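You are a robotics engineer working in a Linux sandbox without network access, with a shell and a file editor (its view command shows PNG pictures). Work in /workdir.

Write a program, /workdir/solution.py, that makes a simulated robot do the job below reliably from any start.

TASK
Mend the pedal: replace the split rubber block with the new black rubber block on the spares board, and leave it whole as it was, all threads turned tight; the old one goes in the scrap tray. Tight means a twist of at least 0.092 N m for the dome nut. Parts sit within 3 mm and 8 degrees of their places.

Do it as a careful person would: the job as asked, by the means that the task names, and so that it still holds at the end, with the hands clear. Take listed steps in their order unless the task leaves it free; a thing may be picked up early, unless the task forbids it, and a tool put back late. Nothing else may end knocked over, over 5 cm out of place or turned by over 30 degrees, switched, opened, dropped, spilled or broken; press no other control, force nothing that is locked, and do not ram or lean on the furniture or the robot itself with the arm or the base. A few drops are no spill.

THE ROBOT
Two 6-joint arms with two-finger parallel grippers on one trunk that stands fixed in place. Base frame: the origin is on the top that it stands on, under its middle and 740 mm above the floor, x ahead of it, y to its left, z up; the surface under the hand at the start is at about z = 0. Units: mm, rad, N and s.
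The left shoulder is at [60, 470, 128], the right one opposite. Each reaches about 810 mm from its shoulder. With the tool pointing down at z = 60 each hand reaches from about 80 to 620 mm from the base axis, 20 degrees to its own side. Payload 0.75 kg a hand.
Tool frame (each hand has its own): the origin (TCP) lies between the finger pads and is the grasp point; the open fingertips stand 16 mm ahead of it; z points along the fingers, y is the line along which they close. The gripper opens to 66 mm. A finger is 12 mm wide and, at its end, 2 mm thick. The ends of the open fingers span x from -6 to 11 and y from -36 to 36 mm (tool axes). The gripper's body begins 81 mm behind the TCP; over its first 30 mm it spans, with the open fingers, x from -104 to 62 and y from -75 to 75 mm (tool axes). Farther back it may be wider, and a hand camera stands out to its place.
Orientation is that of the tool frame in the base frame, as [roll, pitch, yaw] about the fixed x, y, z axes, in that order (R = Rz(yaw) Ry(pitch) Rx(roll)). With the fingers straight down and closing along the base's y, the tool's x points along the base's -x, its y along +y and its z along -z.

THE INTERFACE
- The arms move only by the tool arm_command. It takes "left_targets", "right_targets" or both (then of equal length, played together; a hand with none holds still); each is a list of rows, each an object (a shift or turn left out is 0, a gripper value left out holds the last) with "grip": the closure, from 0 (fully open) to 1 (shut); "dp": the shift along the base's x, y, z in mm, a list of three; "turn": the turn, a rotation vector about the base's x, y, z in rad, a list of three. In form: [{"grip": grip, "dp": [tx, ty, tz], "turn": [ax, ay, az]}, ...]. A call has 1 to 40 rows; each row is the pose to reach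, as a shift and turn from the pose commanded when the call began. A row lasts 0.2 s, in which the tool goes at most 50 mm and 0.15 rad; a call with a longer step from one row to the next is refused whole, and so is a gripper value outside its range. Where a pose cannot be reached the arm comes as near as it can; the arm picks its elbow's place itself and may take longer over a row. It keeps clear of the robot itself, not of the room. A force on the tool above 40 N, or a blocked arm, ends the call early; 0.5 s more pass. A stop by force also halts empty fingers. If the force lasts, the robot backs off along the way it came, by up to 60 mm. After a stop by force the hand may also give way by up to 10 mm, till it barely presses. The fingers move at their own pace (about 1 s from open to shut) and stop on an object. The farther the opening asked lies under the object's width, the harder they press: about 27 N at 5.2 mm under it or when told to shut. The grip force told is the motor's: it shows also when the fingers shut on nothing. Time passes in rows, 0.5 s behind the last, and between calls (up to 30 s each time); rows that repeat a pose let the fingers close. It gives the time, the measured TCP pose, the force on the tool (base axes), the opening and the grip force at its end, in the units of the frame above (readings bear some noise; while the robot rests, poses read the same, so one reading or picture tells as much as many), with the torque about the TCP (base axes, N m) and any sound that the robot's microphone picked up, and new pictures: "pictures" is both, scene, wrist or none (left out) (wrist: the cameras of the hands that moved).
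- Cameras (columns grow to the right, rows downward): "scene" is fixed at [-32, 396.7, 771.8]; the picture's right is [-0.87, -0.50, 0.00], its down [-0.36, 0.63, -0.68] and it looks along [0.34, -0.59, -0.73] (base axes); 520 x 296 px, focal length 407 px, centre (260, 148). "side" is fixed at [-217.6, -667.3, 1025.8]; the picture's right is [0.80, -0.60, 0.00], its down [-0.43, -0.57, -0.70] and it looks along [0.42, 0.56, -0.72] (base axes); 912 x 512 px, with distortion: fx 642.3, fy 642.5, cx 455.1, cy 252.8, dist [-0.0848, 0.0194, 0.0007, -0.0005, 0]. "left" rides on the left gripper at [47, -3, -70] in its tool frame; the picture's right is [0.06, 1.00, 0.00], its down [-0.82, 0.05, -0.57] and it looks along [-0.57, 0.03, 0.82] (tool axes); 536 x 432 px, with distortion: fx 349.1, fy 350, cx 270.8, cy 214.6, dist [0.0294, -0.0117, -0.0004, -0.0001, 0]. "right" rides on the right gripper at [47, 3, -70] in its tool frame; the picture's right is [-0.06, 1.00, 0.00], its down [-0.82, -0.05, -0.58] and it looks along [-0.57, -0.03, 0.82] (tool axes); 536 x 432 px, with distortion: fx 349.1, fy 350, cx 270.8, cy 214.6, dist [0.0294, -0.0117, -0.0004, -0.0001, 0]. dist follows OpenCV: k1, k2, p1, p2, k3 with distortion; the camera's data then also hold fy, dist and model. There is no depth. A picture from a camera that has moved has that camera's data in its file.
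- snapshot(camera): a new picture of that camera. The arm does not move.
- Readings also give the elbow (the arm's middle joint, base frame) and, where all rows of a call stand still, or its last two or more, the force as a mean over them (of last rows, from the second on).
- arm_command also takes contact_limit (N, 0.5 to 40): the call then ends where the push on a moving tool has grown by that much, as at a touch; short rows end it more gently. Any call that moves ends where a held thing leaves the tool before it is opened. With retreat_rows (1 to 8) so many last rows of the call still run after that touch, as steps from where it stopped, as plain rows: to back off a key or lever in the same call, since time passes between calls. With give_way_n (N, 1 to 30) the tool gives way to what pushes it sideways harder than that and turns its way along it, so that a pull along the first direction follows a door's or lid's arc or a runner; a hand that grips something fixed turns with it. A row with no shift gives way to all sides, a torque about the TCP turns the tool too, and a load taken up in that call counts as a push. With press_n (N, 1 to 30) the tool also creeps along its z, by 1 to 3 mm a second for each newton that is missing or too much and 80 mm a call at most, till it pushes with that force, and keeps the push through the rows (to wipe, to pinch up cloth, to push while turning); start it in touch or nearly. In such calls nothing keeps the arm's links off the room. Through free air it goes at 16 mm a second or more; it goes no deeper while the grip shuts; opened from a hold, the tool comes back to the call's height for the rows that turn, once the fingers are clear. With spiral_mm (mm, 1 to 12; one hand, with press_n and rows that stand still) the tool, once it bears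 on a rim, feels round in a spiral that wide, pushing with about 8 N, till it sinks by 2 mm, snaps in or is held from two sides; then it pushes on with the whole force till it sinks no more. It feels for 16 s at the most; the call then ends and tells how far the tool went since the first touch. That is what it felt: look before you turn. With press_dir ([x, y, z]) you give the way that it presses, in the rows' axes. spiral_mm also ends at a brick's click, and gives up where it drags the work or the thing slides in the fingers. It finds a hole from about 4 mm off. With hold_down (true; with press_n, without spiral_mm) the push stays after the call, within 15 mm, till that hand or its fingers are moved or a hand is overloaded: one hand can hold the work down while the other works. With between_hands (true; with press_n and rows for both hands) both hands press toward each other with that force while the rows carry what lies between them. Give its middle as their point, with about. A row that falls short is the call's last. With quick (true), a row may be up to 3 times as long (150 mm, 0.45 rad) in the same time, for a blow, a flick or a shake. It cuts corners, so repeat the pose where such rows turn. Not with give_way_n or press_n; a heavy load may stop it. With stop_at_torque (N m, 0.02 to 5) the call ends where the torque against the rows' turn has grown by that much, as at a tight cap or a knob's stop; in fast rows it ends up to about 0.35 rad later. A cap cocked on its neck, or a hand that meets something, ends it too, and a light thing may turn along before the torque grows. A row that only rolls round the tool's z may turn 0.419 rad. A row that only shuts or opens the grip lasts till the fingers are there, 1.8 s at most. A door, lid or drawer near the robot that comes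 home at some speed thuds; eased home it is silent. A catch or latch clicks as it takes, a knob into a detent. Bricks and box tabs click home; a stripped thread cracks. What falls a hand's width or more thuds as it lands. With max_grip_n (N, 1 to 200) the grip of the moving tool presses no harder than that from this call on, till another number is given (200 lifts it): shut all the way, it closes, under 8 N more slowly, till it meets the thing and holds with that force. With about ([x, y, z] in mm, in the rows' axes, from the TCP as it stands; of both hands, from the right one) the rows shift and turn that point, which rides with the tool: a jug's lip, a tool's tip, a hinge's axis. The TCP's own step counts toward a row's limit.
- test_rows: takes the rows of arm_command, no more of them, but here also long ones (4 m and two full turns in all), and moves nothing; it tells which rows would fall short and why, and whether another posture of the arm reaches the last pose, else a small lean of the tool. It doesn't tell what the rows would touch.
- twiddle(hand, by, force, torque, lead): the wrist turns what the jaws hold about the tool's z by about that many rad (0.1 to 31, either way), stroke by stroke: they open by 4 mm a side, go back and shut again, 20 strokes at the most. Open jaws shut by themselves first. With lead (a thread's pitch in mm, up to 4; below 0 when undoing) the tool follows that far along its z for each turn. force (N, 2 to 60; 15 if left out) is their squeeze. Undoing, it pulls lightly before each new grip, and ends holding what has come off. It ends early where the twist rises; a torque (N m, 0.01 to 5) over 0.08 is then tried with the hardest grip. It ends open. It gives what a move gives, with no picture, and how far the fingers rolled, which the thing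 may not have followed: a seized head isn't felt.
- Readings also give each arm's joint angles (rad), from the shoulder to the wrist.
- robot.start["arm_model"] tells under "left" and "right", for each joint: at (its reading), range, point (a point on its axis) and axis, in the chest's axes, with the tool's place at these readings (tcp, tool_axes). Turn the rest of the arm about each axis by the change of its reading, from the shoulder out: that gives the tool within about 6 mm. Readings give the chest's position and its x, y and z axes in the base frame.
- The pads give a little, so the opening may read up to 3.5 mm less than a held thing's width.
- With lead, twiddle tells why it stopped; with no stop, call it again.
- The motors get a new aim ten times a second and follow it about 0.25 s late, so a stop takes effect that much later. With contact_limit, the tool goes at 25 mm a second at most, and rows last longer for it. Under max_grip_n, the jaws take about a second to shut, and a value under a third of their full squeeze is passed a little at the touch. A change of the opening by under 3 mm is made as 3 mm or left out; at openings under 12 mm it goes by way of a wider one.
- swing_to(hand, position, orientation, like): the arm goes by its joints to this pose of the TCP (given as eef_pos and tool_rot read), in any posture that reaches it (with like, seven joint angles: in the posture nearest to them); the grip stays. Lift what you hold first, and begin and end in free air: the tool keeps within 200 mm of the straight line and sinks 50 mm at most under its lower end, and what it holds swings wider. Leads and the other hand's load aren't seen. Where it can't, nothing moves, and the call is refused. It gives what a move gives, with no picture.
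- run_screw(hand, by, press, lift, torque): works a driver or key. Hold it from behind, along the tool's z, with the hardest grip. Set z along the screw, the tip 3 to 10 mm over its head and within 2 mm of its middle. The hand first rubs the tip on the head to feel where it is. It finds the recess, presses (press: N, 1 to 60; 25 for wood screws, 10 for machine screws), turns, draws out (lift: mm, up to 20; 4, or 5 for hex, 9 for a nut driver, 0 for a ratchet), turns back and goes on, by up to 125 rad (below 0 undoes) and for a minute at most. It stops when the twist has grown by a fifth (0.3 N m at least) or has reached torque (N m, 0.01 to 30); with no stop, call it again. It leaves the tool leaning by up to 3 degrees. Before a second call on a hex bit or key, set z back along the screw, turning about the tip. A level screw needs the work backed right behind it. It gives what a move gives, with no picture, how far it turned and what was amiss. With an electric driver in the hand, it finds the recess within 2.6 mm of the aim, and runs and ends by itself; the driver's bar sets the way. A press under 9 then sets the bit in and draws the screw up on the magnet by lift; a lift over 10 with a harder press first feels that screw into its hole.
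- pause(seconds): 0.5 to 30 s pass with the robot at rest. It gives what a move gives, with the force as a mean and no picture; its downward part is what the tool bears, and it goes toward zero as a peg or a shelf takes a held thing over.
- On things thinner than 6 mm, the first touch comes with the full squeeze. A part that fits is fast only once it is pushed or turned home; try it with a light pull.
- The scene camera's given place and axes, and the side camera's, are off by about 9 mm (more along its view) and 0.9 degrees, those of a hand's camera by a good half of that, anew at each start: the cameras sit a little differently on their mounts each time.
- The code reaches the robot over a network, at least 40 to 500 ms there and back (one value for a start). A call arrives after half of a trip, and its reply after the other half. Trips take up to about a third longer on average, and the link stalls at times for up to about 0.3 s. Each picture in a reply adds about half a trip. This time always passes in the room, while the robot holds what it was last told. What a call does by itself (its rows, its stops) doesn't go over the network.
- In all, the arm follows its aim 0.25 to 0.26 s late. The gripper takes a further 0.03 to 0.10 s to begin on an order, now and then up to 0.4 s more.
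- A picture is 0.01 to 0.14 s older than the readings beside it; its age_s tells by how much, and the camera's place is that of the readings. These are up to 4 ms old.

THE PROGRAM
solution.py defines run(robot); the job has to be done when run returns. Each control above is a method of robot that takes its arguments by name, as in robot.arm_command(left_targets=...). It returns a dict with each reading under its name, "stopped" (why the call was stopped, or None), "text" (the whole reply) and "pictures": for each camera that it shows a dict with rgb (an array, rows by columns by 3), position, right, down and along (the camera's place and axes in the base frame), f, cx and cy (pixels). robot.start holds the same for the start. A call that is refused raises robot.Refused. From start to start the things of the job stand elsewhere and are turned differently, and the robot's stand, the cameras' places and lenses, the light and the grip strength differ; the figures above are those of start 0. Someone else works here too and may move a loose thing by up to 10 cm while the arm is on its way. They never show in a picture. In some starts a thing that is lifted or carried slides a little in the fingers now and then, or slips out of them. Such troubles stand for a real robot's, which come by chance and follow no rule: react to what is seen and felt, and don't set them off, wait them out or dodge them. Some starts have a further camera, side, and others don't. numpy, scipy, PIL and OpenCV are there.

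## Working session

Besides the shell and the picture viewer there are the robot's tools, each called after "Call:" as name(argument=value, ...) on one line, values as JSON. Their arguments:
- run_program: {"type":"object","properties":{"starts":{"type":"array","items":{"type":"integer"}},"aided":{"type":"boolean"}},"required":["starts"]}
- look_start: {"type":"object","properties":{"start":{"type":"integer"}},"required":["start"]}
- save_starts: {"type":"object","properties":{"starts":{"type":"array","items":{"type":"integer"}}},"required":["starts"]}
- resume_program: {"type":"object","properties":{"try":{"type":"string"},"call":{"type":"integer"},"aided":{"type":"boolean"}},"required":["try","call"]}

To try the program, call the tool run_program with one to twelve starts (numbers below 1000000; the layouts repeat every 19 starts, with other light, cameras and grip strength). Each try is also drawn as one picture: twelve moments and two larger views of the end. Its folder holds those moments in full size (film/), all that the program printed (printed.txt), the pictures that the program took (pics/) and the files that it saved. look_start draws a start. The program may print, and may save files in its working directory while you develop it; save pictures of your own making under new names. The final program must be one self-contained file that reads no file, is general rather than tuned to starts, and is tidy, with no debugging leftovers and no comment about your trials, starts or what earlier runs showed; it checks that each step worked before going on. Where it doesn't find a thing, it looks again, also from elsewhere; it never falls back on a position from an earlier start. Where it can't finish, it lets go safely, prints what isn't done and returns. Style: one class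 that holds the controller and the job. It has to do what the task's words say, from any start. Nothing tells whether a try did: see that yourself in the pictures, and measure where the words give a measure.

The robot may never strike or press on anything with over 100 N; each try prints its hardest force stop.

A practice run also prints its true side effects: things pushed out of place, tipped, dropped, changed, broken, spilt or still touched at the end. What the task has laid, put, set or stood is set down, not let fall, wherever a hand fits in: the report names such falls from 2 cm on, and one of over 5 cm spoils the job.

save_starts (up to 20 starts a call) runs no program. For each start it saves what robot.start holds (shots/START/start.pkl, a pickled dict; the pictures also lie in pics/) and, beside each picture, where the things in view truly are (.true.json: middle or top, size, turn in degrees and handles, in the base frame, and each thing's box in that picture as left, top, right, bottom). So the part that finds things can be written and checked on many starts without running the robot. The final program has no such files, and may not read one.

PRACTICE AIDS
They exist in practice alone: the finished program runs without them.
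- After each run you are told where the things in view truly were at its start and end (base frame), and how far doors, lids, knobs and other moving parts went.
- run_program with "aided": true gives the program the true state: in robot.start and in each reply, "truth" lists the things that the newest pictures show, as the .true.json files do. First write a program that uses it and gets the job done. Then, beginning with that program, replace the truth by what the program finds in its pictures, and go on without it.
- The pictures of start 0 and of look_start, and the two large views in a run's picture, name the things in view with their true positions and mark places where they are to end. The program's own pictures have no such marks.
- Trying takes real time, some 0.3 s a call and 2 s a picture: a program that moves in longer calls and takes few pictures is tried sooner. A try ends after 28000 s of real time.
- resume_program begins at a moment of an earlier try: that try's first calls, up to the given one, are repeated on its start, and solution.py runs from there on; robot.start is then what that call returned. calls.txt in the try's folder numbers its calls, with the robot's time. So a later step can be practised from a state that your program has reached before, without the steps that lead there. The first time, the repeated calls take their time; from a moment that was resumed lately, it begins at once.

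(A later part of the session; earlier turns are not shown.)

```bash
cd /workdir; cp solution.py my/old/final_065.py; cmp solution.py my/final.py && echo same; sed -n 1,420p solution.py
```

```text
same
"""Mends the pedal: swaps its split rubber block for the new one and does up both dome nuts.

The hands' cameras find everything. Shapes of the parts are fitted to the pictures' edges, and pictures of the
fingers and of the pedal from several sides tell the errors of each arm and camera. Each step checks its result;
after a mishap the hands lift clear, the things are looked for anew and the step is tried again.
"""
import itertools
from types import SimpleNamespace as Record

import cv2
import numpy as np
from numpy.linalg import inv, norm
from scipy.ndimage import gaussian_filter1d
from scipy.optimize import least_squares
from scipy.spatial import ConvexHull
from scipy.spatial.transform import Rotation

# ---------------------------------------------------------------- poses (4 x 4; mm, rad)

X, Y, Z = np.eye(3)
PI = np.pi


def turn(vector):
    return cv2.Rodrigues(np.asarray(vector, float))[0]


def rotvec(R):
    return Rotation.from_matrix(R).as_rotvec()


def frame(p=(0, 0, 0), R=np.eye(3)):
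    T = np.eye(4)
    T[:3, :3], T[:3, 3] = R, p
    return T


def flat(x=0, y=0, z=0, yaw=0):
    return frame((x, y, z), turn(Z * yaw))


def spun(axis, angle):
    return frame(R=turn(axis * angle))


def carry(T, points):
    return np.asarray(points, float) @ T[:3, :3].T + T[:3, 3]


def twist(x):
    return frame(x[:3], turn(x[3:]))


def untwist(T):
    return np.r_[T[:3, 3], rotvec(T[:3, :3])]


def gap(A, B):
    """Shift and turn, in base axes, that take pose B to pose A."""
    return np.r_[A[:3, 3] - B[:3, 3], rotvec(A[:3, :3] @ B[:3, :3].T)]


def yaw_of(T):
    return np.arctan2(T[1, 0], T[0, 0])


def wrap(angle, period=2 * PI):
    return (angle + period / 2) % period - period / 2


def facing(T, like):
    """A pose, or the one turned half round on the spot, whichever is more like another."""
    return T if like is None or T[:3, 0] @ like[:3, 0] >= 0 else frame(T[:3, 3], turn(Z * PI) @ T[:3, :3])


def between(A, B, share):
    step = gap(B, A) * share
    return frame(A[:3, 3] + step[:3], turn(step[3:]) @ A[:3, :3])


def pointing_down(p, yaw=0., lean=0.):
    """A tool pose with the fingers down, turned by yaw and leant about the closing line."""
    return frame(p, turn(Z * yaw) @ np.diag([-1., 1, -1]) @ turn(Y * lean))


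# ---------------------------------------------------------------- the arm

SHOULDER = np.array([60., 470, 128])
MIRROR = {'left': np.array([-1, 1, 1, -1, 1, -1.]), 'right': np.ones(6)}
UPPER_ARM, FOREARM, HAND, LONGEST = np.array([59.7, 0, 300]), 300., 199.7, 594.
LOWEST = np.array([-2.9, -1.7, .36, -2.9, .25, -2.95])
HIGHEST = np.array([2.9, 1.17, 3., 2.9, 2.12, 2.95])
DEAD_BAND = np.array([.003, .016, .006, .003, .004, .004])


def forward(shoulder, q):
    T = frame(shoulder)
    shifts = (0 * Z, 0 * Z, UPPER_ARM, FOREARM * Z, 0 * Z, 0 * Z)
    for axis, shift, angle in zip((Z, Y, Y, Z, Y, Z), shifts, q):
        T = T @ frame(shift, turn(axis * angle))
    return T @ frame(HAND * Z)


def backward(shoulder, T, roll=0.):
    """Joint angles for a tool pose (elbow up, last joint nearest to roll), or None."""
    wrist = T[:3, 3] - HAND * T[:3, 2] - shoulder
    upper, span = norm(UPPER_ARM), norm(wrist)
    bend = (span ** 2 - upper ** 2 - FOREARM ** 2) / (2 * upper * FOREARM)
    if abs(bend) >= 1:
        return None
    bend, crank = np.arccos(bend), np.arctan2(UPPER_ARM[0], UPPER_ARM[2])
    waist = np.arctan2(wrist[1], wrist[0])
    lift = (np.arctan2(norm(wrist[:2]), wrist[2]) - crank
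            - np.arctan2(FOREARM * np.sin(bend), upper + FOREARM * np.cos(bend)))
    R = (turn(Z * waist) @ turn(Y * (lift + bend + crank))).T @ T[:3, :3]
    return np.array([waist, lift, bend + crank, np.arctan2(R[1, 2], R[0, 2]),
                     np.arccos(np.clip(R[2, 2], -1, 1)),
                     roll + wrap(np.arctan2(R[2, 1], -R[2, 0]) - roll)])


def reach_for(shoulder, T, roll=0., most=1.2):
    """Joint angles for a tool pose; at arm's length the tool leans as much as it has to."""
    out = T[:3, 3] - shoulder
    axis = np.cross(out, Z) / norm(out[:2])
    for lean in np.arange(0, most + .001, .004):
        R = turn(axis * lean) @ T[:3, :3]
        if norm(out - HAND * R[:, 2]) < LONGEST:
            return backward(shoulder, frame(T[:3, 3], R), roll)
    return None


# ---------------------------------------------------------------- shapes: lists of convex solids

def solid(points, tone='any', creases=True, cut=None):
    """The hull of the points. Its tone says how its outline stands out in a picture.

    cut: a height at which it is only cut off, and has no edges.
    """
    points = np.asarray(points, float)
    hull = ConvexHull(points)
    planes = hull.equations
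    edges = [(np.delete(corners, k), (planes[i], planes[j]))
             for i, (corners, beside) in enumerate(zip(hull.simplices, hull.neighbors))
             for k, j in enumerate(beside) if j > i and planes[i, :3] @ planes[j, :3] < .9999]
    edges = [edge for edge in edges if (points[edge[0], 2] != cut).any()]
    ends, faces = (np.array(column) for column in zip(*edges))
    sharp = ((faces[:, 0, :3] * faces[:, 1, :3]).sum(1) < .9) & creases
    return Record(points=points, ends=ends, faces=faces, sharp=sharp, tone=tone,
                  planes=np.unique(planes.round(5), axis=0))


def placed(T, shape):
    back = inv(T)
    return [Record(points=carry(T, s.points), ends=s.ends, faces=s.faces @ back, sharp=s.sharp,
                   tone=s.tone, planes=s.planes @ back) for s in shape]


def apart(shape, other):
    """A lower bound of the distance between two shapes."""
    def beyond(a, b):
        return (b.points @ a.planes[:, :3].T + a.planes[:, 3]).min(0).max()
    return min((max(beyond(a, b), beyond(b, a)) for a in shape for b in other), default=np.inf)


def box(length, width, z0, z1, x=0., y=0.):
    return [(x + a * length / 2, y + b * width / 2, z)
            for a in (-1, 1) for b in (-1, 1) for z in (z0, z1)]


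def lathe(rings, sides=16):
    angles = (np.arange(sides) + .5) * 2 * PI / sides
    return [(r * np.cos(a), r * np.sin(a), z) for r, z in rings for a in angles]


TIP = 16.2
FINGER = np.array([(8.47, -.05, TIP), (8.47, 1.52, TIP), (-1.51, -.05, TIP), (-1.51, 1.52, TIP),
                   (14.49, 2.98, -14), (14.49, 14.94, -14), (-12.38, 2.98, -14), (-12.38, 14.94, -14)])
FINGER_END = [[solid(FINGER * (1, side, 1), 'dark', False, -14)] for side in (-1, 1)]
FINGER_WHOLE = [[solid(np.vstack([FINGER[:4], FINGER[:4] + 2.2 * (FINGER[4:] - FINGER[:4])])
                       * (1, side, 1))] for side in (-1, 1)]
FINGER_BASE = [[solid(box(56, 22, -70, -42, y=18 * side))] for side in (-1, 1)]
GRIPPER = [solid(points) for points in (box(44, 150, -95, -70, x=4), box(64, 28, -92, -67, x=31),
                                        box(128, 60, -138, -95, x=-50), box(84, 84, -240, -130))]


def fingers(width, halves=FINGER_WHOLE):
    return placed(flat(y=-width / 2), halves[0]) + placed(flat(y=width / 2), halves[1])


def hand_body(width):
    return GRIPPER + fingers(width, FINGER_BASE)


POLE = [solid(lathe([(56, 0), (56, 85)], 8)), solid(lathe([(32, 85), (32, 900)], 8))]
ARM_FEET = [solid(lathe([(75, 0), (75, 250)], 8) + SHOULDER * (1, side, 0)) for side in (-1, 1)]
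TABLE = [solid(box(3000, 3000, -300, 0))]

# The pedal's frame stands on the table under its middle, with x along the row of rods.
RODS, BLOCK_SEAT, PLATE_SEAT, NUT_SEAT, NUT_FREE, ROD_TOP = 34., 88., 121., 124., 130.2, 134.
FAR_EDGE = 520.
HOLDER = [solid(box(128.8, 98.8, 0, 35), 'blue')]
FRAME = [solid(box(100, 32, 35, ROD_TOP))]
SPINDLE = [solid(lathe([(7.6, 124.4), (3.9, 134)]))]
ROD_PAIR = [solid(lathe([(3, 55), (3, ROD_TOP - .8), (2.3, ROD_TOP)]) + X * x, cut=55) for x in (RODS, -RODS)]
BLOCK, SPLIT_BLOCK = ([solid(box(24, 24, -29.5, 29.5) + box(20, 20, -33, 33), tone, False)]
                      for tone in ('dark', 'grey'))
PLATE = [solid(points, 'grey') for points in (box(93.4, 26.4, 0, 3.4), box(35.7, 1.4, 0, 10.7, y=-13.8),
                                              box(35.7, 1.4, 0, 10.7, y=13.8))]
NUT = placed(spun(Z, PI / 6), [solid(lathe([(6.95, 0), (6.95, 10.5)], 6), 'copper'),
                               solid(lathe([(5.6, 10.5), (3.05, 15.5)]), 'copper', False),
                               solid(lathe([(3.2, -.1), (3.1, .5)]), 'dark', False, .5)])
TRAY = [solid(box(150, 120, 0, 30), 'red')]
TRAY_WALLS = [solid(points) for side in (-1, 1)
              for points in (box(6, 120, 0, 30, x=72 * side), box(150, 6, 0, 30, y=57 * side))]
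BOARD = [solid(box(180, 140, 0, 12))]
LEAFLET, LEAFLET_WITH_MARGIN = ([solid(box(193, width, 0, 1, x=96.5) + box(2, width, 264, 265, x=96.5))]
                                for width in (420, 460))


# ---------------------------------------------------------------- fitting shapes to pictures

def make_view(picture):
    """A picture without distortion, with its camera."""
    rgb, f = picture['rgb'], picture['f']
    K = np.array([[f, 0, picture['cx']], [0, f, picture['cy']], [0, 0, 1]])
    if 'dist' in picture:
        lens = K.copy()
        lens[1, 1] = picture['fy']
        maps = cv2.initUndistortRectifyMap(lens, np.asarray(picture['dist'], float), None, K,
                                           rgb.shape[1::-1], cv2.CV_32FC1)
        rgb = cv2.remap(rgb, *maps, cv2.INTER_CUBIC, borderMode=cv2.BORDER_REPLICATE)
    axes = np.array([picture['right'], picture['down'], picture['along']]).T
    return Record(rgb=rgb, f=f, centre=K[:2, 2] - .5, size=np.array(rgb.shape[1::-1]),
                  camera=frame(picture['position'], Rotation.from_matrix(axes).as_matrix()))


def pixels(view, P):
    return P[..., :2] / np.maximum(P[..., 2:], 1e-3) * view.f + view.centre


def hidden(P, shape, margin=0.):
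    """Which points (camera frame) lie behind a solid of the shape."""
    behind = np.zeros(len(P), bool)
    for s in shape:
        slope = P @ s.planes[:, :3].T
        slope[np.abs(slope) < 1e-9] = 1e-9
        t = (margin - .03 - s.planes[:, 3]) / slope
        behind |= np.where(slope < 0, t, 0).max(1) < np.minimum(np.where(slope > 0, t, 1).min(1), 1)
    return behind


def outline(view, shape, cover=(), step=4.):
    """Points along the visible edges of a shape (camera frame), with their outward normals."""
    rows = []
    for k, s in enumerate(shape):
        front = s.faces[:, :, 3] > 0
        rim = front[:, 0] != front[:, 1]
        A, B = s.points[s.ends[:, 0]], s.points[s.ends[:, 1]]
        use = (rim | (front.all(1) & s.sharp)) & (A[:, 2] > 8) & (B[:, 2] > 8)
        A, B, rim = A[use], B[use], rim[use]
        along = pixels(view, B) - pixels(view, A)
        length = norm(along, axis=1) + 1e-9
        count = np.clip(np.round(length / step), 1, 200).astype(int)
        edge = np.repeat(np.arange(len(count)), count)
        t = (np.arange(count.sum()) - np.repeat(np.cumsum(count) - count, count) + .5) / count[edge]
        P = A[edge] + t[:, None] * (B - A)[edge]
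        N = (along[:, ::-1] * (1, -1) / length[:, None])[edge]
        N *= np.sign((N * (pixels(view, P) - pixels(view, s.points.mean(0)))).sum(1))[:, None]
        rows.append(np.c_[P, N, (length / count / step)[edge], rim[edge], np.full(len(edge), k)])
    rows = np.vstack(rows)
    uv = pixels(view, rows[:, :3])
    rows = rows[((uv > 3) & (uv < view.size - 4)).all(1)]
    rows = rows[~hidden(rows[:, :3], shape) & ~hidden(rows[:, :3], cover, .8)]
    tone = np.where(rows[:, 6] > 0, np.array([s.tone for s in shape])[rows[:, 7].astype(int)], 'any')
    return Record(P=rows[:, :3], uv=pixels(view, rows[:, :3]), N=rows[:, 3:5], weight=rows[:, 5], tone=tone)


def edges_across(view, line, reach):
    """Offsets and strengths (0 to 1) of the picture's edges across each point of an outline."""
    step = max(.5, reach / 20)
    offsets = np.arange(-reach, reach + step / 2, step)
    profile, rgb = 0, view.rgb.astype(np.float32)
    for aside in (-1.5, 0, 1.5):
        at = (line.uv + aside * line.N[:, ::-1] * (1, -1))[:, None] + offsets[:, None] * line.N[:, None]
        profile = profile + cv2.remap(rgb, at.astype(np.float32), None, cv2.INTER_LINEAR,
                                      borderMode=cv2.BORDER_REPLICATE) / 3
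    blur = max(.7 / step, .8)
    slope = gaussian_filter1d(profile, blur, axis=1, order=1, mode='nearest') * blur * 2.5
    level = gaussian_filter1d(profile, 3 * blur, axis=1, mode='nearest')
    copper = np.maximum(slope / (level + 12) @ (-1, 0, 1), 0)
    slope /= level.mean(2, keepdims=True) + 30
    r = norm(slope, axis=2) / 1.7
    r[line.tone == 'copper'] = copper[line.tone == 'copper']
    for tone, colour in (('blue', (1, 0, -1)), ('dark', (1 / 3, 1 / 3, 1 / 3))):
        r[line.tone == tone] = np.maximum(slope[line.tone == tone] @ colour, 0)
    before, r, after = r[:, :-2], r[:, 1:-1], r[:, 2:]
    fine = np.clip(.5 * (before - after) / np.minimum(before - 2 * r + after, -1e-9), -1, 1)
    return offsets[1:-1] + fine * step, ((r >= before) & (r > after)) * r ** 2 / (r ** 2 + .12 ** 2)


def fit(view, shape, pose, spread, cover=(), reaches=(10, 6, 3, 3), expected=None):
    """Moves a shape from pose till its edges lie on those of the picture.

    spread: how far (3 shifts, 3 turns, in the shape's own axes) it may be from the expected pose.
    """
    to_camera = inv(view.camera)
    T, T0 = to_camera @ pose, to_camera @ (pose if expected is None else expected)
    cover = placed(to_camera, cover)
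    prior = np.diag(1 / np.asarray(spread, float) ** 2)
    for reach in reaches:
        line = outline(view, placed(T, shape), cover)
        if len(line.P) < 6:
            return Record(pose=pose, score=0., length=0., info=np.zeros((6, 6)))
        offsets, strength = edges_across(view, line, reach + 2)
        M = carry(inv(T), line.P)
        for sigma in np.geomspace(reach * .6, max(reach * .2, .6), 6):
            P = carry(T, M)
            off = offsets - ((pixels(view, P) - line.uv) * line.N).sum(1)[:, None]
            pull = strength * np.exp(-.5 * (off / sigma) ** 2)
            total = pull.sum(1)
            weight = line.weight * total / (total + .3) / (2 * sigma) ** 2
            G = np.c_[line.N, -(line.N * P[:, :2]).sum(1) / P[:, 2]] * (view.f / P[:, 2:]) @ T[:3, :3]
            J = np.c_[G, np.cross(M, G)]
            info = J.T @ (J * weight[:, None])
            drive = J.T @ (weight * (pull * off).sum(1) / (total + 1e-9)) - prior @ untwist(inv(T0) @ T)
            T = T @ twist(np.linalg.solve(info + prior, drive))
    hits = (strength * np.exp(-.5 * off ** 2)).max(1)
    return Record(pose=view.camera @ T, score=hits @ line.weight / line.weight.sum(),
                  length=line.weight.sum(), info=info)


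# ---------------------------------------------------------------- finding things by their colour

def painted(view, shape):
    """The pixels that a shape covers."""
    image = np.zeros(view.rgb.shape[:2], np.uint8)
    to_camera = inv(view.camera)
    for s in shape:
        P = carry(to_camera, s.points)
        P = P[P[:, 2] > 5]
        if len(P) > 2:
            corners = np.round(np.clip(pixels(view, P), -3e4, 3e4) * 8).astype(np.int32)
            cv2.fillConvexPoly(image, cv2.convexHull(corners), 1, shift=3)
    return image > 0


def grown(mask, by):
    return cv2.dilate(mask.astype(np.uint8), np.ones((2 * by + 1,) * 2, np.uint8)) > 0


def ground(view, uv, height):
    """Where a pixel's ray comes down to a height."""
    ray = view.camera[:3, :3] @ np.r_[(uv - view.centre) / view.f, 1]
    return view.camera[:3, 3] + ray * (height - view.camera[2, 3]) / min(ray[2], -.1)


def tints(view):
    """Each pixel's redness, yellowness and lightness."""
    level = np.log(cv2.GaussianBlur(view.rgb, (0, 0), 1) + np.float32(8))
    return np.dstack([level[..., 0] - level[..., 1], level[..., 1] - level[..., 2], level.mean(2)])


def wood_tint(pictures, guess=(.27, .37, 4.8), radii=(.18, .13, .1)):
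    """The tint of the table's wood in a camera's pictures: the commonest one near a guess."""
    samples = np.vstack([picture[::6, ::6].reshape(-1, 3) for picture in pictures])
    for radius in radii:
        near = samples[(norm(samples[:, :2] - guess[:2], axis=1) < radius) & (samples[:, 2] > 3.9)]
        if len(near) > 300:
            guess = np.median(near, axis=0)
    return guess


def colours(view):
    """Masks of the colours that tell the things apart, measured against the table's wood."""
    picture = tints(view)
    red, yellow, light = cv2.split(picture - np.float32(wood_tint([picture], view.arm.wood, (.07,))))
    blue, scarlet = (red + yellow < -.56) & (yellow < -.28), (red - 1.2 * yellow > .42) & (yellow < -.06)
    return {'wood': (np.hypot(red, yellow) < .14) & (light > -.7),
            'blue': blue & (light > -1),
            'red': scarlet & (light > -1),
            'any blue': blue,
            'any red': scarlet | (red > .45) & (yellow < .05),
            'dark': light < np.where(yellow < -.2, -.55, -.75),
            'grey': (red + yellow < -.22) | (yellow < -.15) & (red < .2),
            'copper': ~grown(~grown((red > .1) & (yellow > np.maximum(red - .28, -.1)) & (light > -1.5), 2), 2),
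            'white': (np.hypot(red + .18, yellow + .24) < .11) & (light > -.1)}


def filled(view, shape, cover):
    """The share of a shape's uncovered pixels that have its colour."""
    part = painted(view, shape) & ~painted(view, cover)
    return (part & colours(view)[shape[0].tone]).sum() / (part.sum() + 1)


def patches(view, tone, cover):
    """The uncovered pixels, those with a tone, and those of the plain tops that things may stand on."""
    masks = colours(view)
    clear = ~grown(painted(view, [s for s in cover if s.tone not in ('blue', 'red')]), 3)
    own, plain = masks[tone], masks['wood']
    for base in (s for s in cover if s.tone in ('blue', 'red')):
        top = painted(view, [Record(points=base.points[base.points[:, 2] > base.points[:, 2].mean()])])
        clear &= ~grown(painted(view, [base]), 3) | ~grown(~top, 3)
        bare = top & masks['any ' + base.tone]
        own, plain = own & ~bare, plain | bare
    return Record(tone=tone, clear=clear, own=own & clear, plain=plain)


def slide(view, masks, shape, T, rounds):
    """Slides a shape over the table onto the patch of its colour, and rates how well it fills it."""
    body = np.vstack([s.points for s in shape if s.tone == masks.tone])
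    middle = body.mean(0)
    window = middle + (body - middle) * 1.25 + np.sign(body - middle) * 4

    def shown(*parts):
        return painted(view, [Record(points=carry(T, points)) for points in parts])

    def centre(patch):
        m = cv2.moments(patch.view(np.uint8), True)
        return ground(view, np.array([m['m10'], m['m01']]) / m['m00'], carry(T, middle)[2])
```

View /workdir/runs/065_start7003/film.png

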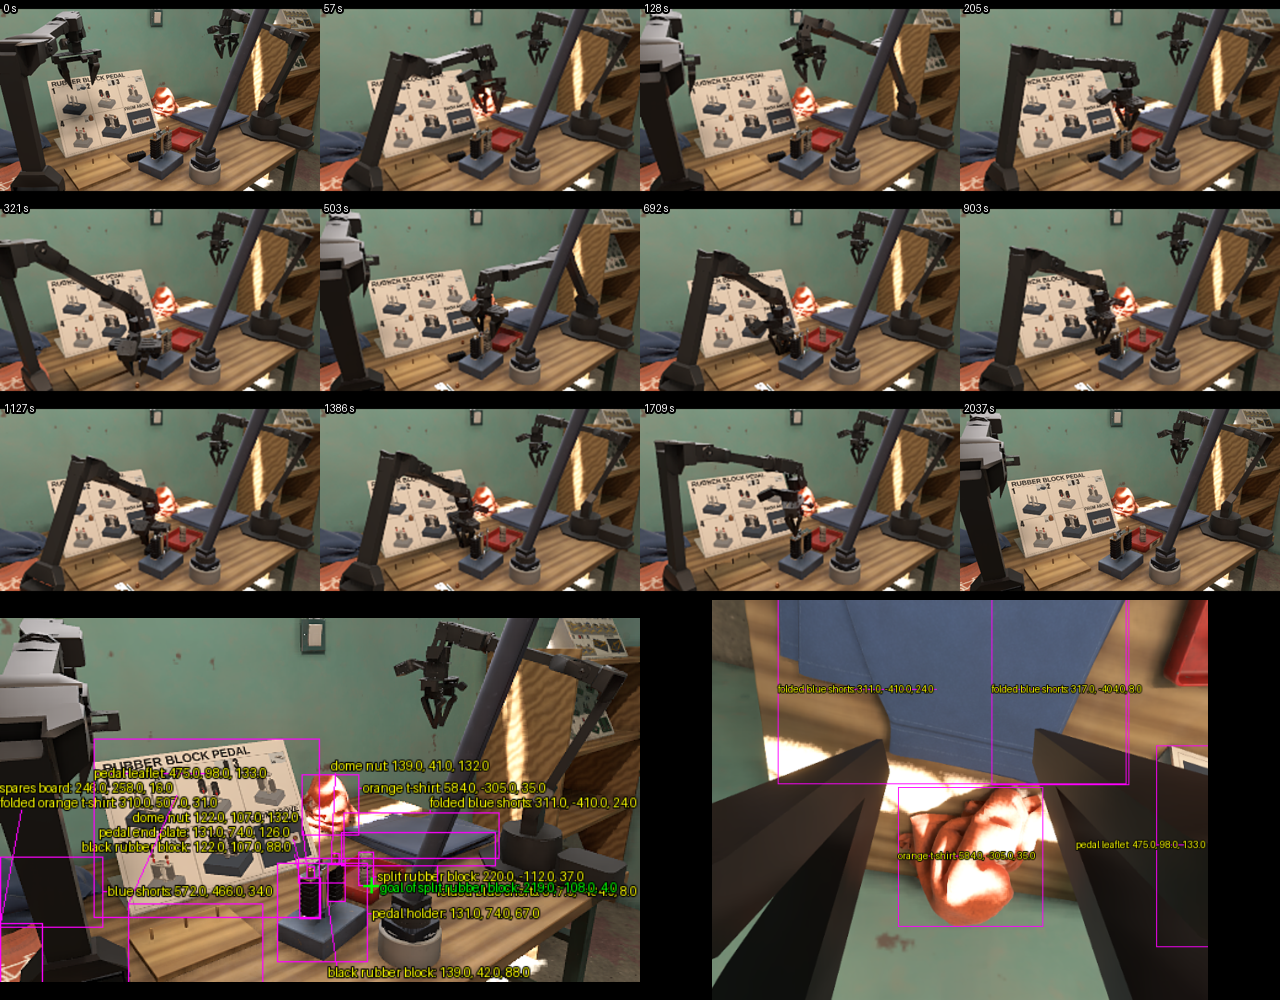

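```bash
cd /workdir; sed -n 420,900p solution.py
```

```text
    for left in range(rounds, -1, -1):
        seen = masks.clear & ~shown(*(s.points for s in shape if s.tone != masks.tone))
        expected, around = shown(body) & seen, shown(window) & seen
        patch = around & masks.own
        if not expected.any() or not patch.any():
            return Record(pose=T, overlap=0., share=0.)
        if left:
            T = frame((centre(patch) - centre(expected)) * (1, 1, 0)) @ T
    ring = around & ~expected
    alone = min(1, 4 * (ring & masks.plain).sum() / (ring.sum() + 1))
    return Record(pose=T, overlap=alone * (expected & patch).sum() / (expected | patch).sum(),
                  share=expected.sum() / area_of(view, carry(T, body)))


def area_of(view, points):
    uv = pixels(view, carry(inv(view.camera), points))
    return cv2.contourArea(cv2.convexHull(uv.astype(np.float32))) + 1


def on_table(spot):
    """Whether a spot is on the part of the table where the work lies, away from the arms' feet."""
    x, y = spot[0], abs(spot[1])
    return -100 < x < FAR_EDGE and y < 480 and np.hypot(x - SHOULDER[0], y - SHOULDER[1]) > 150


def match(view, shape, rests, cover):
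    """Poses on the table in which a shape fills a patch of its first solid's colour, the best first.

    rests: the ways in which it may stand, as poses over the origin.
    """
    masks, found = patches(view, shape[0].tone, cover), []
    _, _, stats, centres = cv2.connectedComponentsWithStats(grown(masks.own, 1).view(np.uint8))
    for k, rest in itertools.product(np.argsort(-stats[1:, 4])[:12] + 1, rests):
        points = carry(rest, shape[0].points)
        spot = ground(view, centres[k], points[:, 2].mean()) * (1, 1, 0)
        if on_table(spot) and .15 < stats[k, 4] / area_of(view, points + spot) < 3:
            best = max((slide(view, masks, shape, flat(*spot, yaw) @ rest, 2) for yaw in np.arange(0, PI, PI / 8)),
                       key=lambda m: m.overlap)
            for step in (PI / 16, PI / 32):
                T = best.pose
                best = max((slide(view, masks, shape, frame(T[:3, 3], turn(Z * a) @ T[:3, :3]), 2)
                            for a in (-step, 0, step)), key=lambda m: m.overlap)
            found.append(best)
    least = .3 if masks.tone == 'copper' else .5
    return sorted((m for m in found if m.share > .3 and m.overlap > least), key=lambda m: -m.overlap)


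# ---------------------------------------------------------------- a plan of the table

CELL = 4.
CELLS = np.stack(np.meshgrid(np.arange(40, 640, CELL), np.arange(-440, 480, CELL), [0.], indexing='ij'),
                 -1)[:, :, 0]


def cell_of(points):
    cells = np.clip(((points - CELLS[0, 0]) / CELL).round().astype(int), 0, np.array(CELLS.shape) - 1)
    return cells[..., 0], cells[..., 1]


def table_plan(views, covers):
    """For each cell of the table, the share of the pictures that show there wood, paper and an edge."""
    counts = np.zeros((4,) + CELLS.shape[:2], np.float32)
    for view, cover in zip(views, covers):
        masks, clear = colours(view), ~grown(painted(view, cover), 4)
        light = np.log(cv2.GaussianBlur(view.rgb, (0, 0), 1).mean(2) + 8)
        edges = grown(np.abs(light - cv2.GaussianBlur(light, (0, 0), 3)) > .06, 2)
        P = carry(inv(view.camera), CELLS)
        near = (P[..., 2] > 0) & (norm(P, axis=2) < 640)
        uv = pixels(view, P).astype(np.float32)
        for count, mask in zip(counts, (masks['wood'], masks['white'], edges, clear)):
            count += near * cv2.remap((mask & clear).view(np.uint8), uv, None, cv2.INTER_NEAREST)
    wood, paper, edges = counts[:3] / np.maximum(counts[3], 1)
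    return Record(wood=wood, paper=paper, edges=edges)


def leaflet_on(plan):
    """The pose of the standing leaflet: the foot line of the largest patch of paper."""
    paper = (plan.paper > .4) & (plan.wood < .25)
    paper = cv2.morphologyEx(paper.view(np.uint8), cv2.MORPH_OPEN, np.ones((2, 2), np.uint8))
    count, labels, stats, _ = cv2.connectedComponentsWithStats(grown(paper, 2).view(np.uint8))
    if count < 2 or stats[1:, 4].max() * CELL ** 2 < 15000:
        return None
    points = CELLS[(labels == 1 + np.argmax(stats[1:, 4])) & (paper > 0)]

    def depth(yaw):
        behind = points @ turn(Z * yaw)[:, 0]
        return behind.mean() - np.percentile(behind, 3)

    T = spun(Z, min(np.arange(-.5, .5, .02), key=depth))
    points = carry(inv(T), points)
    foot = np.percentile(points[:, 0], 2)
    return T @ flat(foot, np.percentile(points[points[:, 0] < foot + 40, 1], (1, 99)).mean())


def board_on(plan):
    """The pose of the spares board: a rectangle of edges round plain wood."""
    edges = plan.edges * (cv2.blur(plan.wood, (5, 5)) > .6)
    around = np.mgrid[-32:33, -32:33].transpose(1, 2, 0) * CELL
    best = .25, None
    for yaw in np.arange(0, PI, PI / 60):
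        out = (np.abs(around @ turn(Z * yaw)[:2, :2]) - (90, 70)).max(2)
        rim, inside = (np.float32(m / m.sum()) for m in (np.abs(out) < 5, out < -12))
        score = (cv2.filter2D(edges, -1, rim - inside, borderType=cv2.BORDER_CONSTANT)
                 * cv2.filter2D(plan.wood, -1, inside, borderType=cv2.BORDER_CONSTANT))
        if score.max() > best[0]:
            best = score.max(), flat(*CELLS.reshape(-1, 3)[np.argmax(score)], yaw)
    return best[1]


# ---------------------------------------------------------------- the job

USUAL_ERRORS = np.array([.03, .02, .02, .04, .03, .03, 4, 4, 4, .008, .008, .008])
SIGHT = np.array([-.4, 0, .917])
HEX, PITCH = PI / 3, 1.
TIGHT = .125  # N m as read at the wrist: the 0.092 that is asked for, plus the joint's friction
FIRM = .15  # what is aimed for, as long as the fingers can give it

# How a part is held, in its own frame: the fingers close along y, on a width of `across` that is `squashed` to
# that share, and their tips pass the point at height `pinch` by `depth`; when it is upside down, the point
# `under`. Its foot lies at height `foot`. `twins` are the turns that make no difference to it, `sides` the
# further ones by which a grasp may differ, and `makeshifts` those that will do where there is little room.
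NUT_HOLD = Record(across=12, squashed=1, opening=22, pinch=6., under=(0, 0, 5), depth=3., foot=0.,
                  twins=[spun(Z, k * HEX) for k in range(6)], sides=[flat()],
                  makeshifts=[spun(Z, -.35), spun(Z, .35)])
PLATE_HOLD = Record(across=28, squashed=1, opening=41, pinch=6.5, under=(-27, 0, 3), depth=3.5, foot=0.,
                    twins=[flat()], sides=[flat(), spun(Z, PI)], makeshifts=[flat(-10), flat(10)])
BLOCK_HOLD = Record(across=24, squashed=.955, opening=40, pinch=18., under=None, depth=10., foot=-33.,
                    twins=[spun(Z, k * PI / 2) @ spun(X, end) for k in range(4) for end in (0, PI)],
                    sides=[flat()], makeshifts=[])

# The ways in which things may rest on a level top, the upright one first.
NUT_RESTS = [flat(), flat(z=15.5) @ spun(X, PI), flat(z=6) @ spun(Y, PI / 2) @ flat(z=-7, yaw=PI / 2)]
PLATE_RESTS = [flat(), flat(z=10.7) @ spun(X, PI)]
BLOCK_RESTS = [flat(z=33), flat(z=12) @ spun(Y, PI / 2)]


def sighting(view, found, shift, angle):
    """A fit as a measurement in its camera's frame, no surer than that shift and angle."""
    spread = inv(found.info + np.eye(6) * 1e-4) + np.diag([shift ** 2] * 3 + [angle ** 2] * 3)
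    return Record(view=view, back=inv(found.pose) @ view.camera, weight=np.linalg.cholesky(inv(spread)).T)


class PedalJob:
    def __init__(self, robot):
        self.robot, self.reading = robot, robot.start
        self.arms = []
        for name, side in (('left', 1), ('right', -1)):
            arm = Record(name=name, side=side, shoulder=SHOULDER * (1, side, 1),
                         offsets=np.zeros(6), play=np.zeros(6), adrift=False, load=None, finger_fits=[], wood=None)
            read = self.motors(arm)[1]
            arm.aim = self.motors(arm)[0]
            arm.mount = arm.stated_mount = inv(read) @ make_view(robot.start['pictures'][name]).camera
            self.arms.append(arm)
        self.views, self.pedal_fits, self.pedal = [], [], flat()
        self.things = []
        self.holder = self.add('holder', HOLDER + SPINDLE + ROD_PAIR, flat())
        self.plate = self.add('end plate', PLATE, flat(z=PLATE_SEAT), PLATE_HOLD, PLATE_RESTS)
        self.nuts = [self.add(name, NUT, flat(x, 0, NUT_SEAT, PI / 2), NUT_HOLD, NUT_RESTS)
                     for name, x in (('first dome nut', RODS), ('second dome nut', -RODS))]
        self.old, self.kept = (self.add(name, SPLIT_BLOCK, flat(x, z=BLOCK_SEAT), BLOCK_HOLD, BLOCK_RESTS)
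                               for name, x in (('split block', RODS), ('sound block', -RODS)))
        self.new = self.add('new block', BLOCK, None, BLOCK_HOLD, BLOCK_RESTS)
        self.new.seat = self.old.seat
        for nut in self.nuts:
            nut.seat = flat(nut.pose[0, 3], z=NUT_FREE)
        self.tray = self.add('scrap tray', TRAY)
        self.leaflet, self.board = self.add('leaflet', LEAFLET_WITH_MARGIN), self.add('spares board', BOARD)
        self.pedal_found, self.free, self.tries = False, None, 0
        self.dice = np.random.default_rng(0)

    @property
    def doubt(self):
        """Grows when a step keeps failing: margins then shrink, and other views, grasps and spots are tried."""
        return max(0, self.tries - 1)

    # ------------------------------------------------------------ what is where

    def add(self, name, shape, seat=None, hold=None, rests=(flat(),)):
        """A thing is `on` the 'table', the 'pedal' or an arm, which its pose is relative to, or not yet found.

        seat: its pose on the pedal, if it begins there. It isn't `sure` when it has to be looked for.
        """
        self.things.append(Record(name=name, shape=shape, hold=hold, rests=rests, seat=seat, pose=seat,
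                                  on=None if seat is None else 'pedal', sure=seat is not None))
        return self.things[-1]

    def holder_of(self, thing):
        return next((arm for arm in self.arms if arm.load is thing), None)

    def where(self, thing):
        if thing.on == 'arm':
            return self.tool(self.holder_of(thing)) @ thing.pose
        return self.pedal @ thing.pose if thing.on == 'pedal' else thing.pose

    def pedal_shape(self, *without):
        return [s for t in self.things if t.on == 'pedal' and not any(t is w for w in without)
                for s in placed(t.pose, t.shape)]

    def scene(self, *without):
        places = ('table', 'pedal') if self.pedal_found else ('table',)
        return POLE + [s for t in self.things if t.on in places and not any(t is w for w in without)
                       for s in placed(self.where(t), t.shape)]

    def obstacles(self, thing):
        """What is in the way of the fingers round a thing: not the top that it stands on."""
        height = self.support(thing.pose[:3, 3], thing) if thing.on == 'table' else 0
        below = self.tray if height == 4 else self.board if height == 12 else thing
        return self.scene(thing, below) + (placed(self.tray.pose, TRAY_WALLS) if height == 4 else [])

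    def hand(self, arm):
        """The hand with what it holds, in the tool's frame."""
        load = placed(arm.load.pose, arm.load.shape) if arm.load else []
        return fingers(self.width(arm)) + hand_body(self.width(arm) if load else 66) + load

    # ------------------------------------------------------------ readings

    def motors(self, arm):
        """The joint angles and the tool's pose as the motors read them."""
        R = Rotation.from_euler('xyz', self.reading[arm.name + '_tool_rot']).as_matrix()
        return (np.delete(self.reading[arm.name + '_joint angles'], 2) * MIRROR[arm.name],
                frame(self.reading[arm.name + '_eef_pos'], R))

    def tool(self, arm, motors=None, offsets=None):
        """Where the tool truly is, as far as the calibration tells."""
        q, read = motors or self.motors(arm)
        offsets = arm.offsets if offsets is None else offsets
        return forward(arm.shoulder, q + offsets) @ inv(forward(arm.shoulder, q)) @ read

    def joints(self, arm):
        q = self.motors(arm)[0] + arm.offsets
        exact = backward(arm.shoulder, self.tool(arm), q[5])
        return q if exact is None else exact

    def width(self, arm):
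        return self.reading[arm.name + '_width']

    def look(self, arm):
        view = make_view(self.robot.snapshot(camera=arm.name)['pictures'][arm.name])
        view.arm, view.motors, view.width = arm, self.motors(arm), self.width(arm)
        view.camera = self.tool(arm) @ arm.mount
        return view

    def fingers_in(self, view):
        return placed(view.camera @ inv(view.arm.mount), fingers(view.width))

    # ------------------------------------------------------------ motion

    def reset(self, arm, q):
        """Swings to a posture, after which the commanded pose is known exactly."""
        T = forward(arm.shoulder, q)
        self.reading = self.robot.swing_to(
            hand=arm.name, position=T[:3, 3].tolist(), like=np.insert(q * MIRROR[arm.name], 2, 0).tolist(),
            orientation=Rotation.from_matrix(T[:3, :3]).as_euler('xyz').tolist())
        arm.aim, arm.play, arm.adrift = q, np.zeros(6), False

    def follow(self, arm, path, width=None, until=None, **options):
        """Plays joint angles row by row, taking up the dead band of each joint that turns back.

        Tells whether it got to the end. A stop is an error unless its reason holds the words `until`.
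        """
        q, aim, play, aims = self.joints(arm), arm.aim, arm.play, []
        for goal in path:
            pushed = np.clip(play + (goal - q) / .002, -1, 1) * (np.abs(goal - q) > 1e-7)
            aim = np.clip(aim + goal - q + DEAD_BAND * (pushed - play), LOWEST - (0, 0, .06, 0, 0, 0), HIGHEST)
            q, play = goal, pushed
            aims.append(aim)
        arm.play = play
        grip = {} if width is None else {'grip': 1 - width / 66}
        for first in range(0, len(aims), 40):
            start = forward(arm.shoulder, arm.aim)
            steps = [gap(forward(arm.shoulder, aim), start) for aim in aims[first:first + 40]]
            rows = [dict(dp=step[:3].tolist(), turn=step[3:].tolist(), **grip) for step in steps]
            self.reading = self.robot.arm_command(**{arm.name + '_targets': rows}, **options)
            arm.aim = aims[first + len(steps) - 1]
            stopped = self.reading['stopped']
            arm.adrift |= bool(stopped) or 'press_n' in options
            if stopped and 'the measured one' in stopped:
                arm.aim, arm.play = self.motors(arm)[0], np.zeros(6)
            elif stopped or 'press_n' in options:  # the commanded pose has gone as far as the tool
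                arm.aim = self.reach(arm, frame(self.motors(arm)[1][:3, 3], start[:3, :3]), arm.aim[5])
            if stopped and (until is None or until not in stopped):
                raise RuntimeError(f'the {arm.name} arm was stopped: {stopped}')
            if stopped:
                return False
            if 'out of reach' in self.reading['text']:
                raise RuntimeError(f'the {arm.name} arm fell short')
        return True

    def swing(self, arm, q, goal):
        """Rows from one posture to another, joint by joint."""
        poses = [forward(arm.shoulder, step) for step in np.linspace(q, goal, 5)]
        speed = 4 * np.max([norm(gap(A, B).reshape(2, 3), axis=1) for A, B in zip(poses, poses[1:])], axis=0)
        return list(np.linspace(q, goal, int(max(speed[0] / 22, speed[1] / .1)) + 2)[1:])

    def reach(self, arm, pose, roll=0.):
        q = reach_for(arm.shoulder, pose, roll)
        if q is None:
            raise RuntimeError(f'a place is out of reach of the {arm.name} arm')
        return q

    def line(self, arm, q, pose, step=20.):
        """Rows that take the tool straight from a posture to a pose."""
        start, path = forward(arm.shoulder, q), [q]
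        far = norm(gap(pose, start).reshape(2, 3), axis=1)
        for share in np.linspace(0, 1, int(max(far[0] / step, far[1] / .08)) + 2)[1:]:
            path.append(self.reach(arm, between(start, pose, share), path[-1][5]))
        return path[1:]

    def posture(self, arm, pose, lean=0.):
        """The joint angles for a pose, if the arm gets there without leaning by more than that."""
        q = reach_for(arm.shoulder, pose, most=lean)
        return q if q is not None and self.allowed(arm, q, .05) else None

    def allowed(self, arm, q, margin=0.):
        return (LOWEST + margin < q - arm.offsets).all() and (q - arm.offsets < HIGHEST - margin).all()

    def room(self, arm, path):
        """The least distance of the hand from the table and the things on it, over some postures."""
        hand, scene = self.hand(arm), self.scene() + ARM_FEET + TABLE
        return min(apart(placed(forward(arm.shoulder, q), hand), scene) for q in path)

    def route(self, arm, goal):
        """The lowest way to a posture that keeps clear of everything, or None.

        The hand turns on the way, or if need be at its start, at its end or at home.
        """
        def raised(q, level):
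            T = forward(arm.shoulder, q)
            return self.line(arm, q, flat(z=level - T[2, 3]) @ T) if level > T[2, 3] else [q]

        q, home, best = self.joints(arm), self.home(arm), (8, None)
        for way, level in itertools.product(range(4), range(130, 350, 30)):
            if best[0] >= (24 if way < 3 else 14):
                break
            up, down = raised(q, level), raised(goal, level)[::-1] + [goal]
            turning = [None, up[-1], down[0], home][way]
            stops = up[-1:] + [np.r_[turning[:5], roll] for roll in (q[5], goal[5]) if way] + down[:1]
            across = [row for a, b in zip(stops, stops[1:]) for row in self.swing(arm, a, b)]
            leaving = 10 if len(up) == 1 else 0  # a tight spot may always be left
            room = min(25, self.room(arm, across), max(self.room(arm, up[-1:]), leaving))
            if room > best[0] + 1 and all(self.allowed(arm, row) for row in up[1:] + down):
                best = room, up + up[-1:] + across + down
        return best[1]

    def travel(self, arm, goal, width=None):
        path = self.route(arm, goal)
        if path is None:
            raise RuntimeError(f'the {arm.name} hand has no free way')
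        self.follow(arm, path, width)

    def go(self, arm, pose, width=None, step=20., near=.8, tries=4):
        """Goes straight to a pose, and makes up for falling short."""
        for tried in range(1, tries + 3):
            path = self.line(arm, self.joints(arm), pose, step)
            self.follow(arm, path, width)
            off = gap(forward(arm.shoulder, path[-1]), self.tool(arm))
            if norm(off[:3]) < near and norm(off[3:]) < near / 60 or tried >= tries and norm(off[:3]) < 3.5:
                break
        if norm(off[:3]) > 10:
            raise RuntimeError(f'the {arm.name} hand does not get to its goal')

    def roll(self, q, to, step=.4):
        """Rows that only turn the last joint."""
        return list(np.linspace(q, np.r_[q[:5], to], int(abs(to - q[5]) / step) + 2))

    def grip(self, arm, width, **options):
        self.follow(arm, [self.joints(arm)], width, **options)

    def home(self, arm):
        return backward(arm.shoulder, pointing_down((290, 400 * arm.side, 300), -.3 * arm.side))

    def viewpoints(self, arm, target, distances, room=25):
        """Postures in which the hand's camera has a point in view, ahead of the fingers."""
        for yaw, lean, tilt, distance in itertools.product(np.arange(-PI, PI, PI / 6), (.45, .2, -.1, -.4, -.7),
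                                                           (0, -.3, .3), distances):
            R = (pointing_down(target, yaw, lean) @ spun(X, tilt))[:3, :3]
            q = self.posture(arm, frame(target - R @ (arm.mount[:3, 3] + distance * SIGHT), R))
            if q is not None and self.room(arm, [q]) > room:
                yield q

    # ------------------------------------------------------------ calibration

    def fit_fingers(self, view):
        """Finds the fingers in a picture, which tells how the camera sits on its hand."""
        arm, shape = view.arm, fingers(view.width, FINGER_END)
        expected, spread = view.camera @ inv(arm.stated_mount), (5, 5, 7, .01, .01, .01)
        starts = [view.camera @ inv(arm.mount)]
        if not arm.finger_fits:
            starts += [expected @ flat(x, y, z) for x in (-5, 5) for y in (-5, 5) for z in (-7, 7)]
        best = max((fit(view, shape, T, spread, reaches=(24, 12, 6, 3, 3), expected=expected) for T in starts),
                   key=lambda f: f.score)
        if best.score > .65:
            arm.finger_fits.append(sighting(view, best, .15, .001))
            self.calibrate()

    def calibrate(self):
        """Joint offsets and camera mounts that best explain all fits of the fingers and the pedal."""
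        def unpack(x):
            return {arm.name: (part[:6], arm.stated_mount @ twist(part[6:]))
                    for arm, part in zip(self.arms, x[:24].reshape(2, 12))}

        def misfits(x):
            errors, pedal = unpack(x), flat(x[24], x[25], 0, x[26])
            rows = [x[:24] / np.tile(USUAL_ERRORS, 2)]
            for arm in self.arms:
                tool = inv(errors[arm.name][1])
                rows += [s.weight @ untwist(s.back @ tool) for s in arm.finger_fits]
            for s in self.pedal_fits:
                offsets, mount = errors[s.view.arm.name]
                camera = self.tool(s.view.arm, s.view.motors, offsets) @ mount
                rows.append(s.weight @ untwist(s.back @ inv(camera) @ pedal))
            return np.concatenate(rows)

        start = [np.r_[arm.offsets, untwist(inv(arm.stated_mount) @ arm.mount)] for arm in self.arms]
        start = np.r_[start[0], start[1], self.pedal[:2, 3], yaw_of(self.pedal)]
        scale = np.r_[USUAL_ERRORS, USUAL_ERRORS, 10, 10, .03]
        result = least_squares(lambda step: misfits(start + step * scale), np.zeros(27), loss='soft_l1',
                               f_scale=2., max_nfev=25, ftol=1e-4)
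        x = start + result.x * scale
        for arm in self.arms:
            arm.offsets, arm.mount = unpack(x)[arm.name]
        self.pedal = flat(x[24], x[25], 0, x[26])
        for view in self.views:
            view.camera = self.tool(view.arm, view.motors) @ view.arm.mount
        return norm(result.fun[len(result.fun) - 6 * len(self.pedal_fits):].reshape(-1, 6), axis=1)

    def fit_pedal(self, view):
        """The pedal's pose as one picture shows it, or None."""
        shape, cover = self.pedal_shape(), self.fingers_in(view)
        starts = [self.pedal] + [facing(m.pose, self.pedal) for m in match(view, shape, [flat()], cover)[:2]]
        fits = [fit(view, shape, T, (30, 30, 20, .06, .06, .15), cover, (20, 12, 6, 3, 3)) for T in starts]
        masks = patches(view, 'blue', cover)
        fits = [f for f in fits if f.score > .45 and slide(view, masks, shape, f.pose, 0).overlap > .55]
        return max(fits, key=lambda f: f.score, default=None)

    def learn_arm(self, arm):
        """Looks at the pedal from many sides, and so learns the arm's errors."""
        choice = sorted(self.viewpoints(arm, carry(self.pedal, (0, 0, 80)), (210, 265, 320), 40),
                        key=lambda q: forward(arm.shoulder, q)[2, 2])
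        choice = np.array(choice[:max(25, sum(forward(arm.shoulder, q)[2, 2] < -.87 for q in choice))])
        weights, chosen, misfits = (1, 1, 1, 1.5, 1.5, .4), [], None
        far = -norm((choice - self.joints(arm)) * weights, axis=1)
        for _ in range(8):
            chosen.append(choice[np.argmax(far)])
            far = np.min([norm((choice - q) * weights, axis=1) for q in chosen], axis=0)
        for q in chosen[:1] + sorted(chosen[1:], key=lambda q: q[5]):
            if self.route(arm, q) is None:
                continue
            self.travel(arm, q)
            view = self.look(arm)
            self.views.append(view)
            found = self.fit_pedal(view)
            if found:
                self.pedal_fits.append(sighting(view, found, .35, .002))
                misfits = self.calibrate()
        self.travel(arm, self.home(arm))
        if sum(s.view.arm is arm for s in self.pedal_fits) < 3 or np.percentile(misfits, 80) > 10:
            raise RuntimeError(f'the {arm.name} hand\'s pictures of the pedal do not agree')

    # ------------------------------------------------------------ finding things

    def survey(self):
        """Pictures of the table from above."""
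        views, aside = [], .1 * min(self.doubt, 2) * (-1) ** self.doubt
        for arm in self.arms:
            self.use(arm)
            self.travel(arm, self.home(arm))
            for bearing, radius, width in ((.6, 270, 22), (.95, 300, 66), (1.4, 280, 66), (1.15, 430, 66)):
                yaw = -arm.side * (bearing + aside)
                pose = pointing_down(arm.shoulder + turn(Z * yaw) @ (radius, 0, 180), yaw, .2)
                goal = self.reach(arm, pose)
                self.follow(arm, self.swing(arm, self.joints(arm), goal) + [goal] * 2, None if arm.load else width)
                views.append(self.look(arm))
        return views

    def candidates(self, views, shape, rests, cover):
        """Where a thing may be, going by all these pictures; the likeliest first."""
        found = [m for view in views for m in match(view, shape, rests, self.fingers_in(view) + cover)]
        ranked = []
        while found:
```

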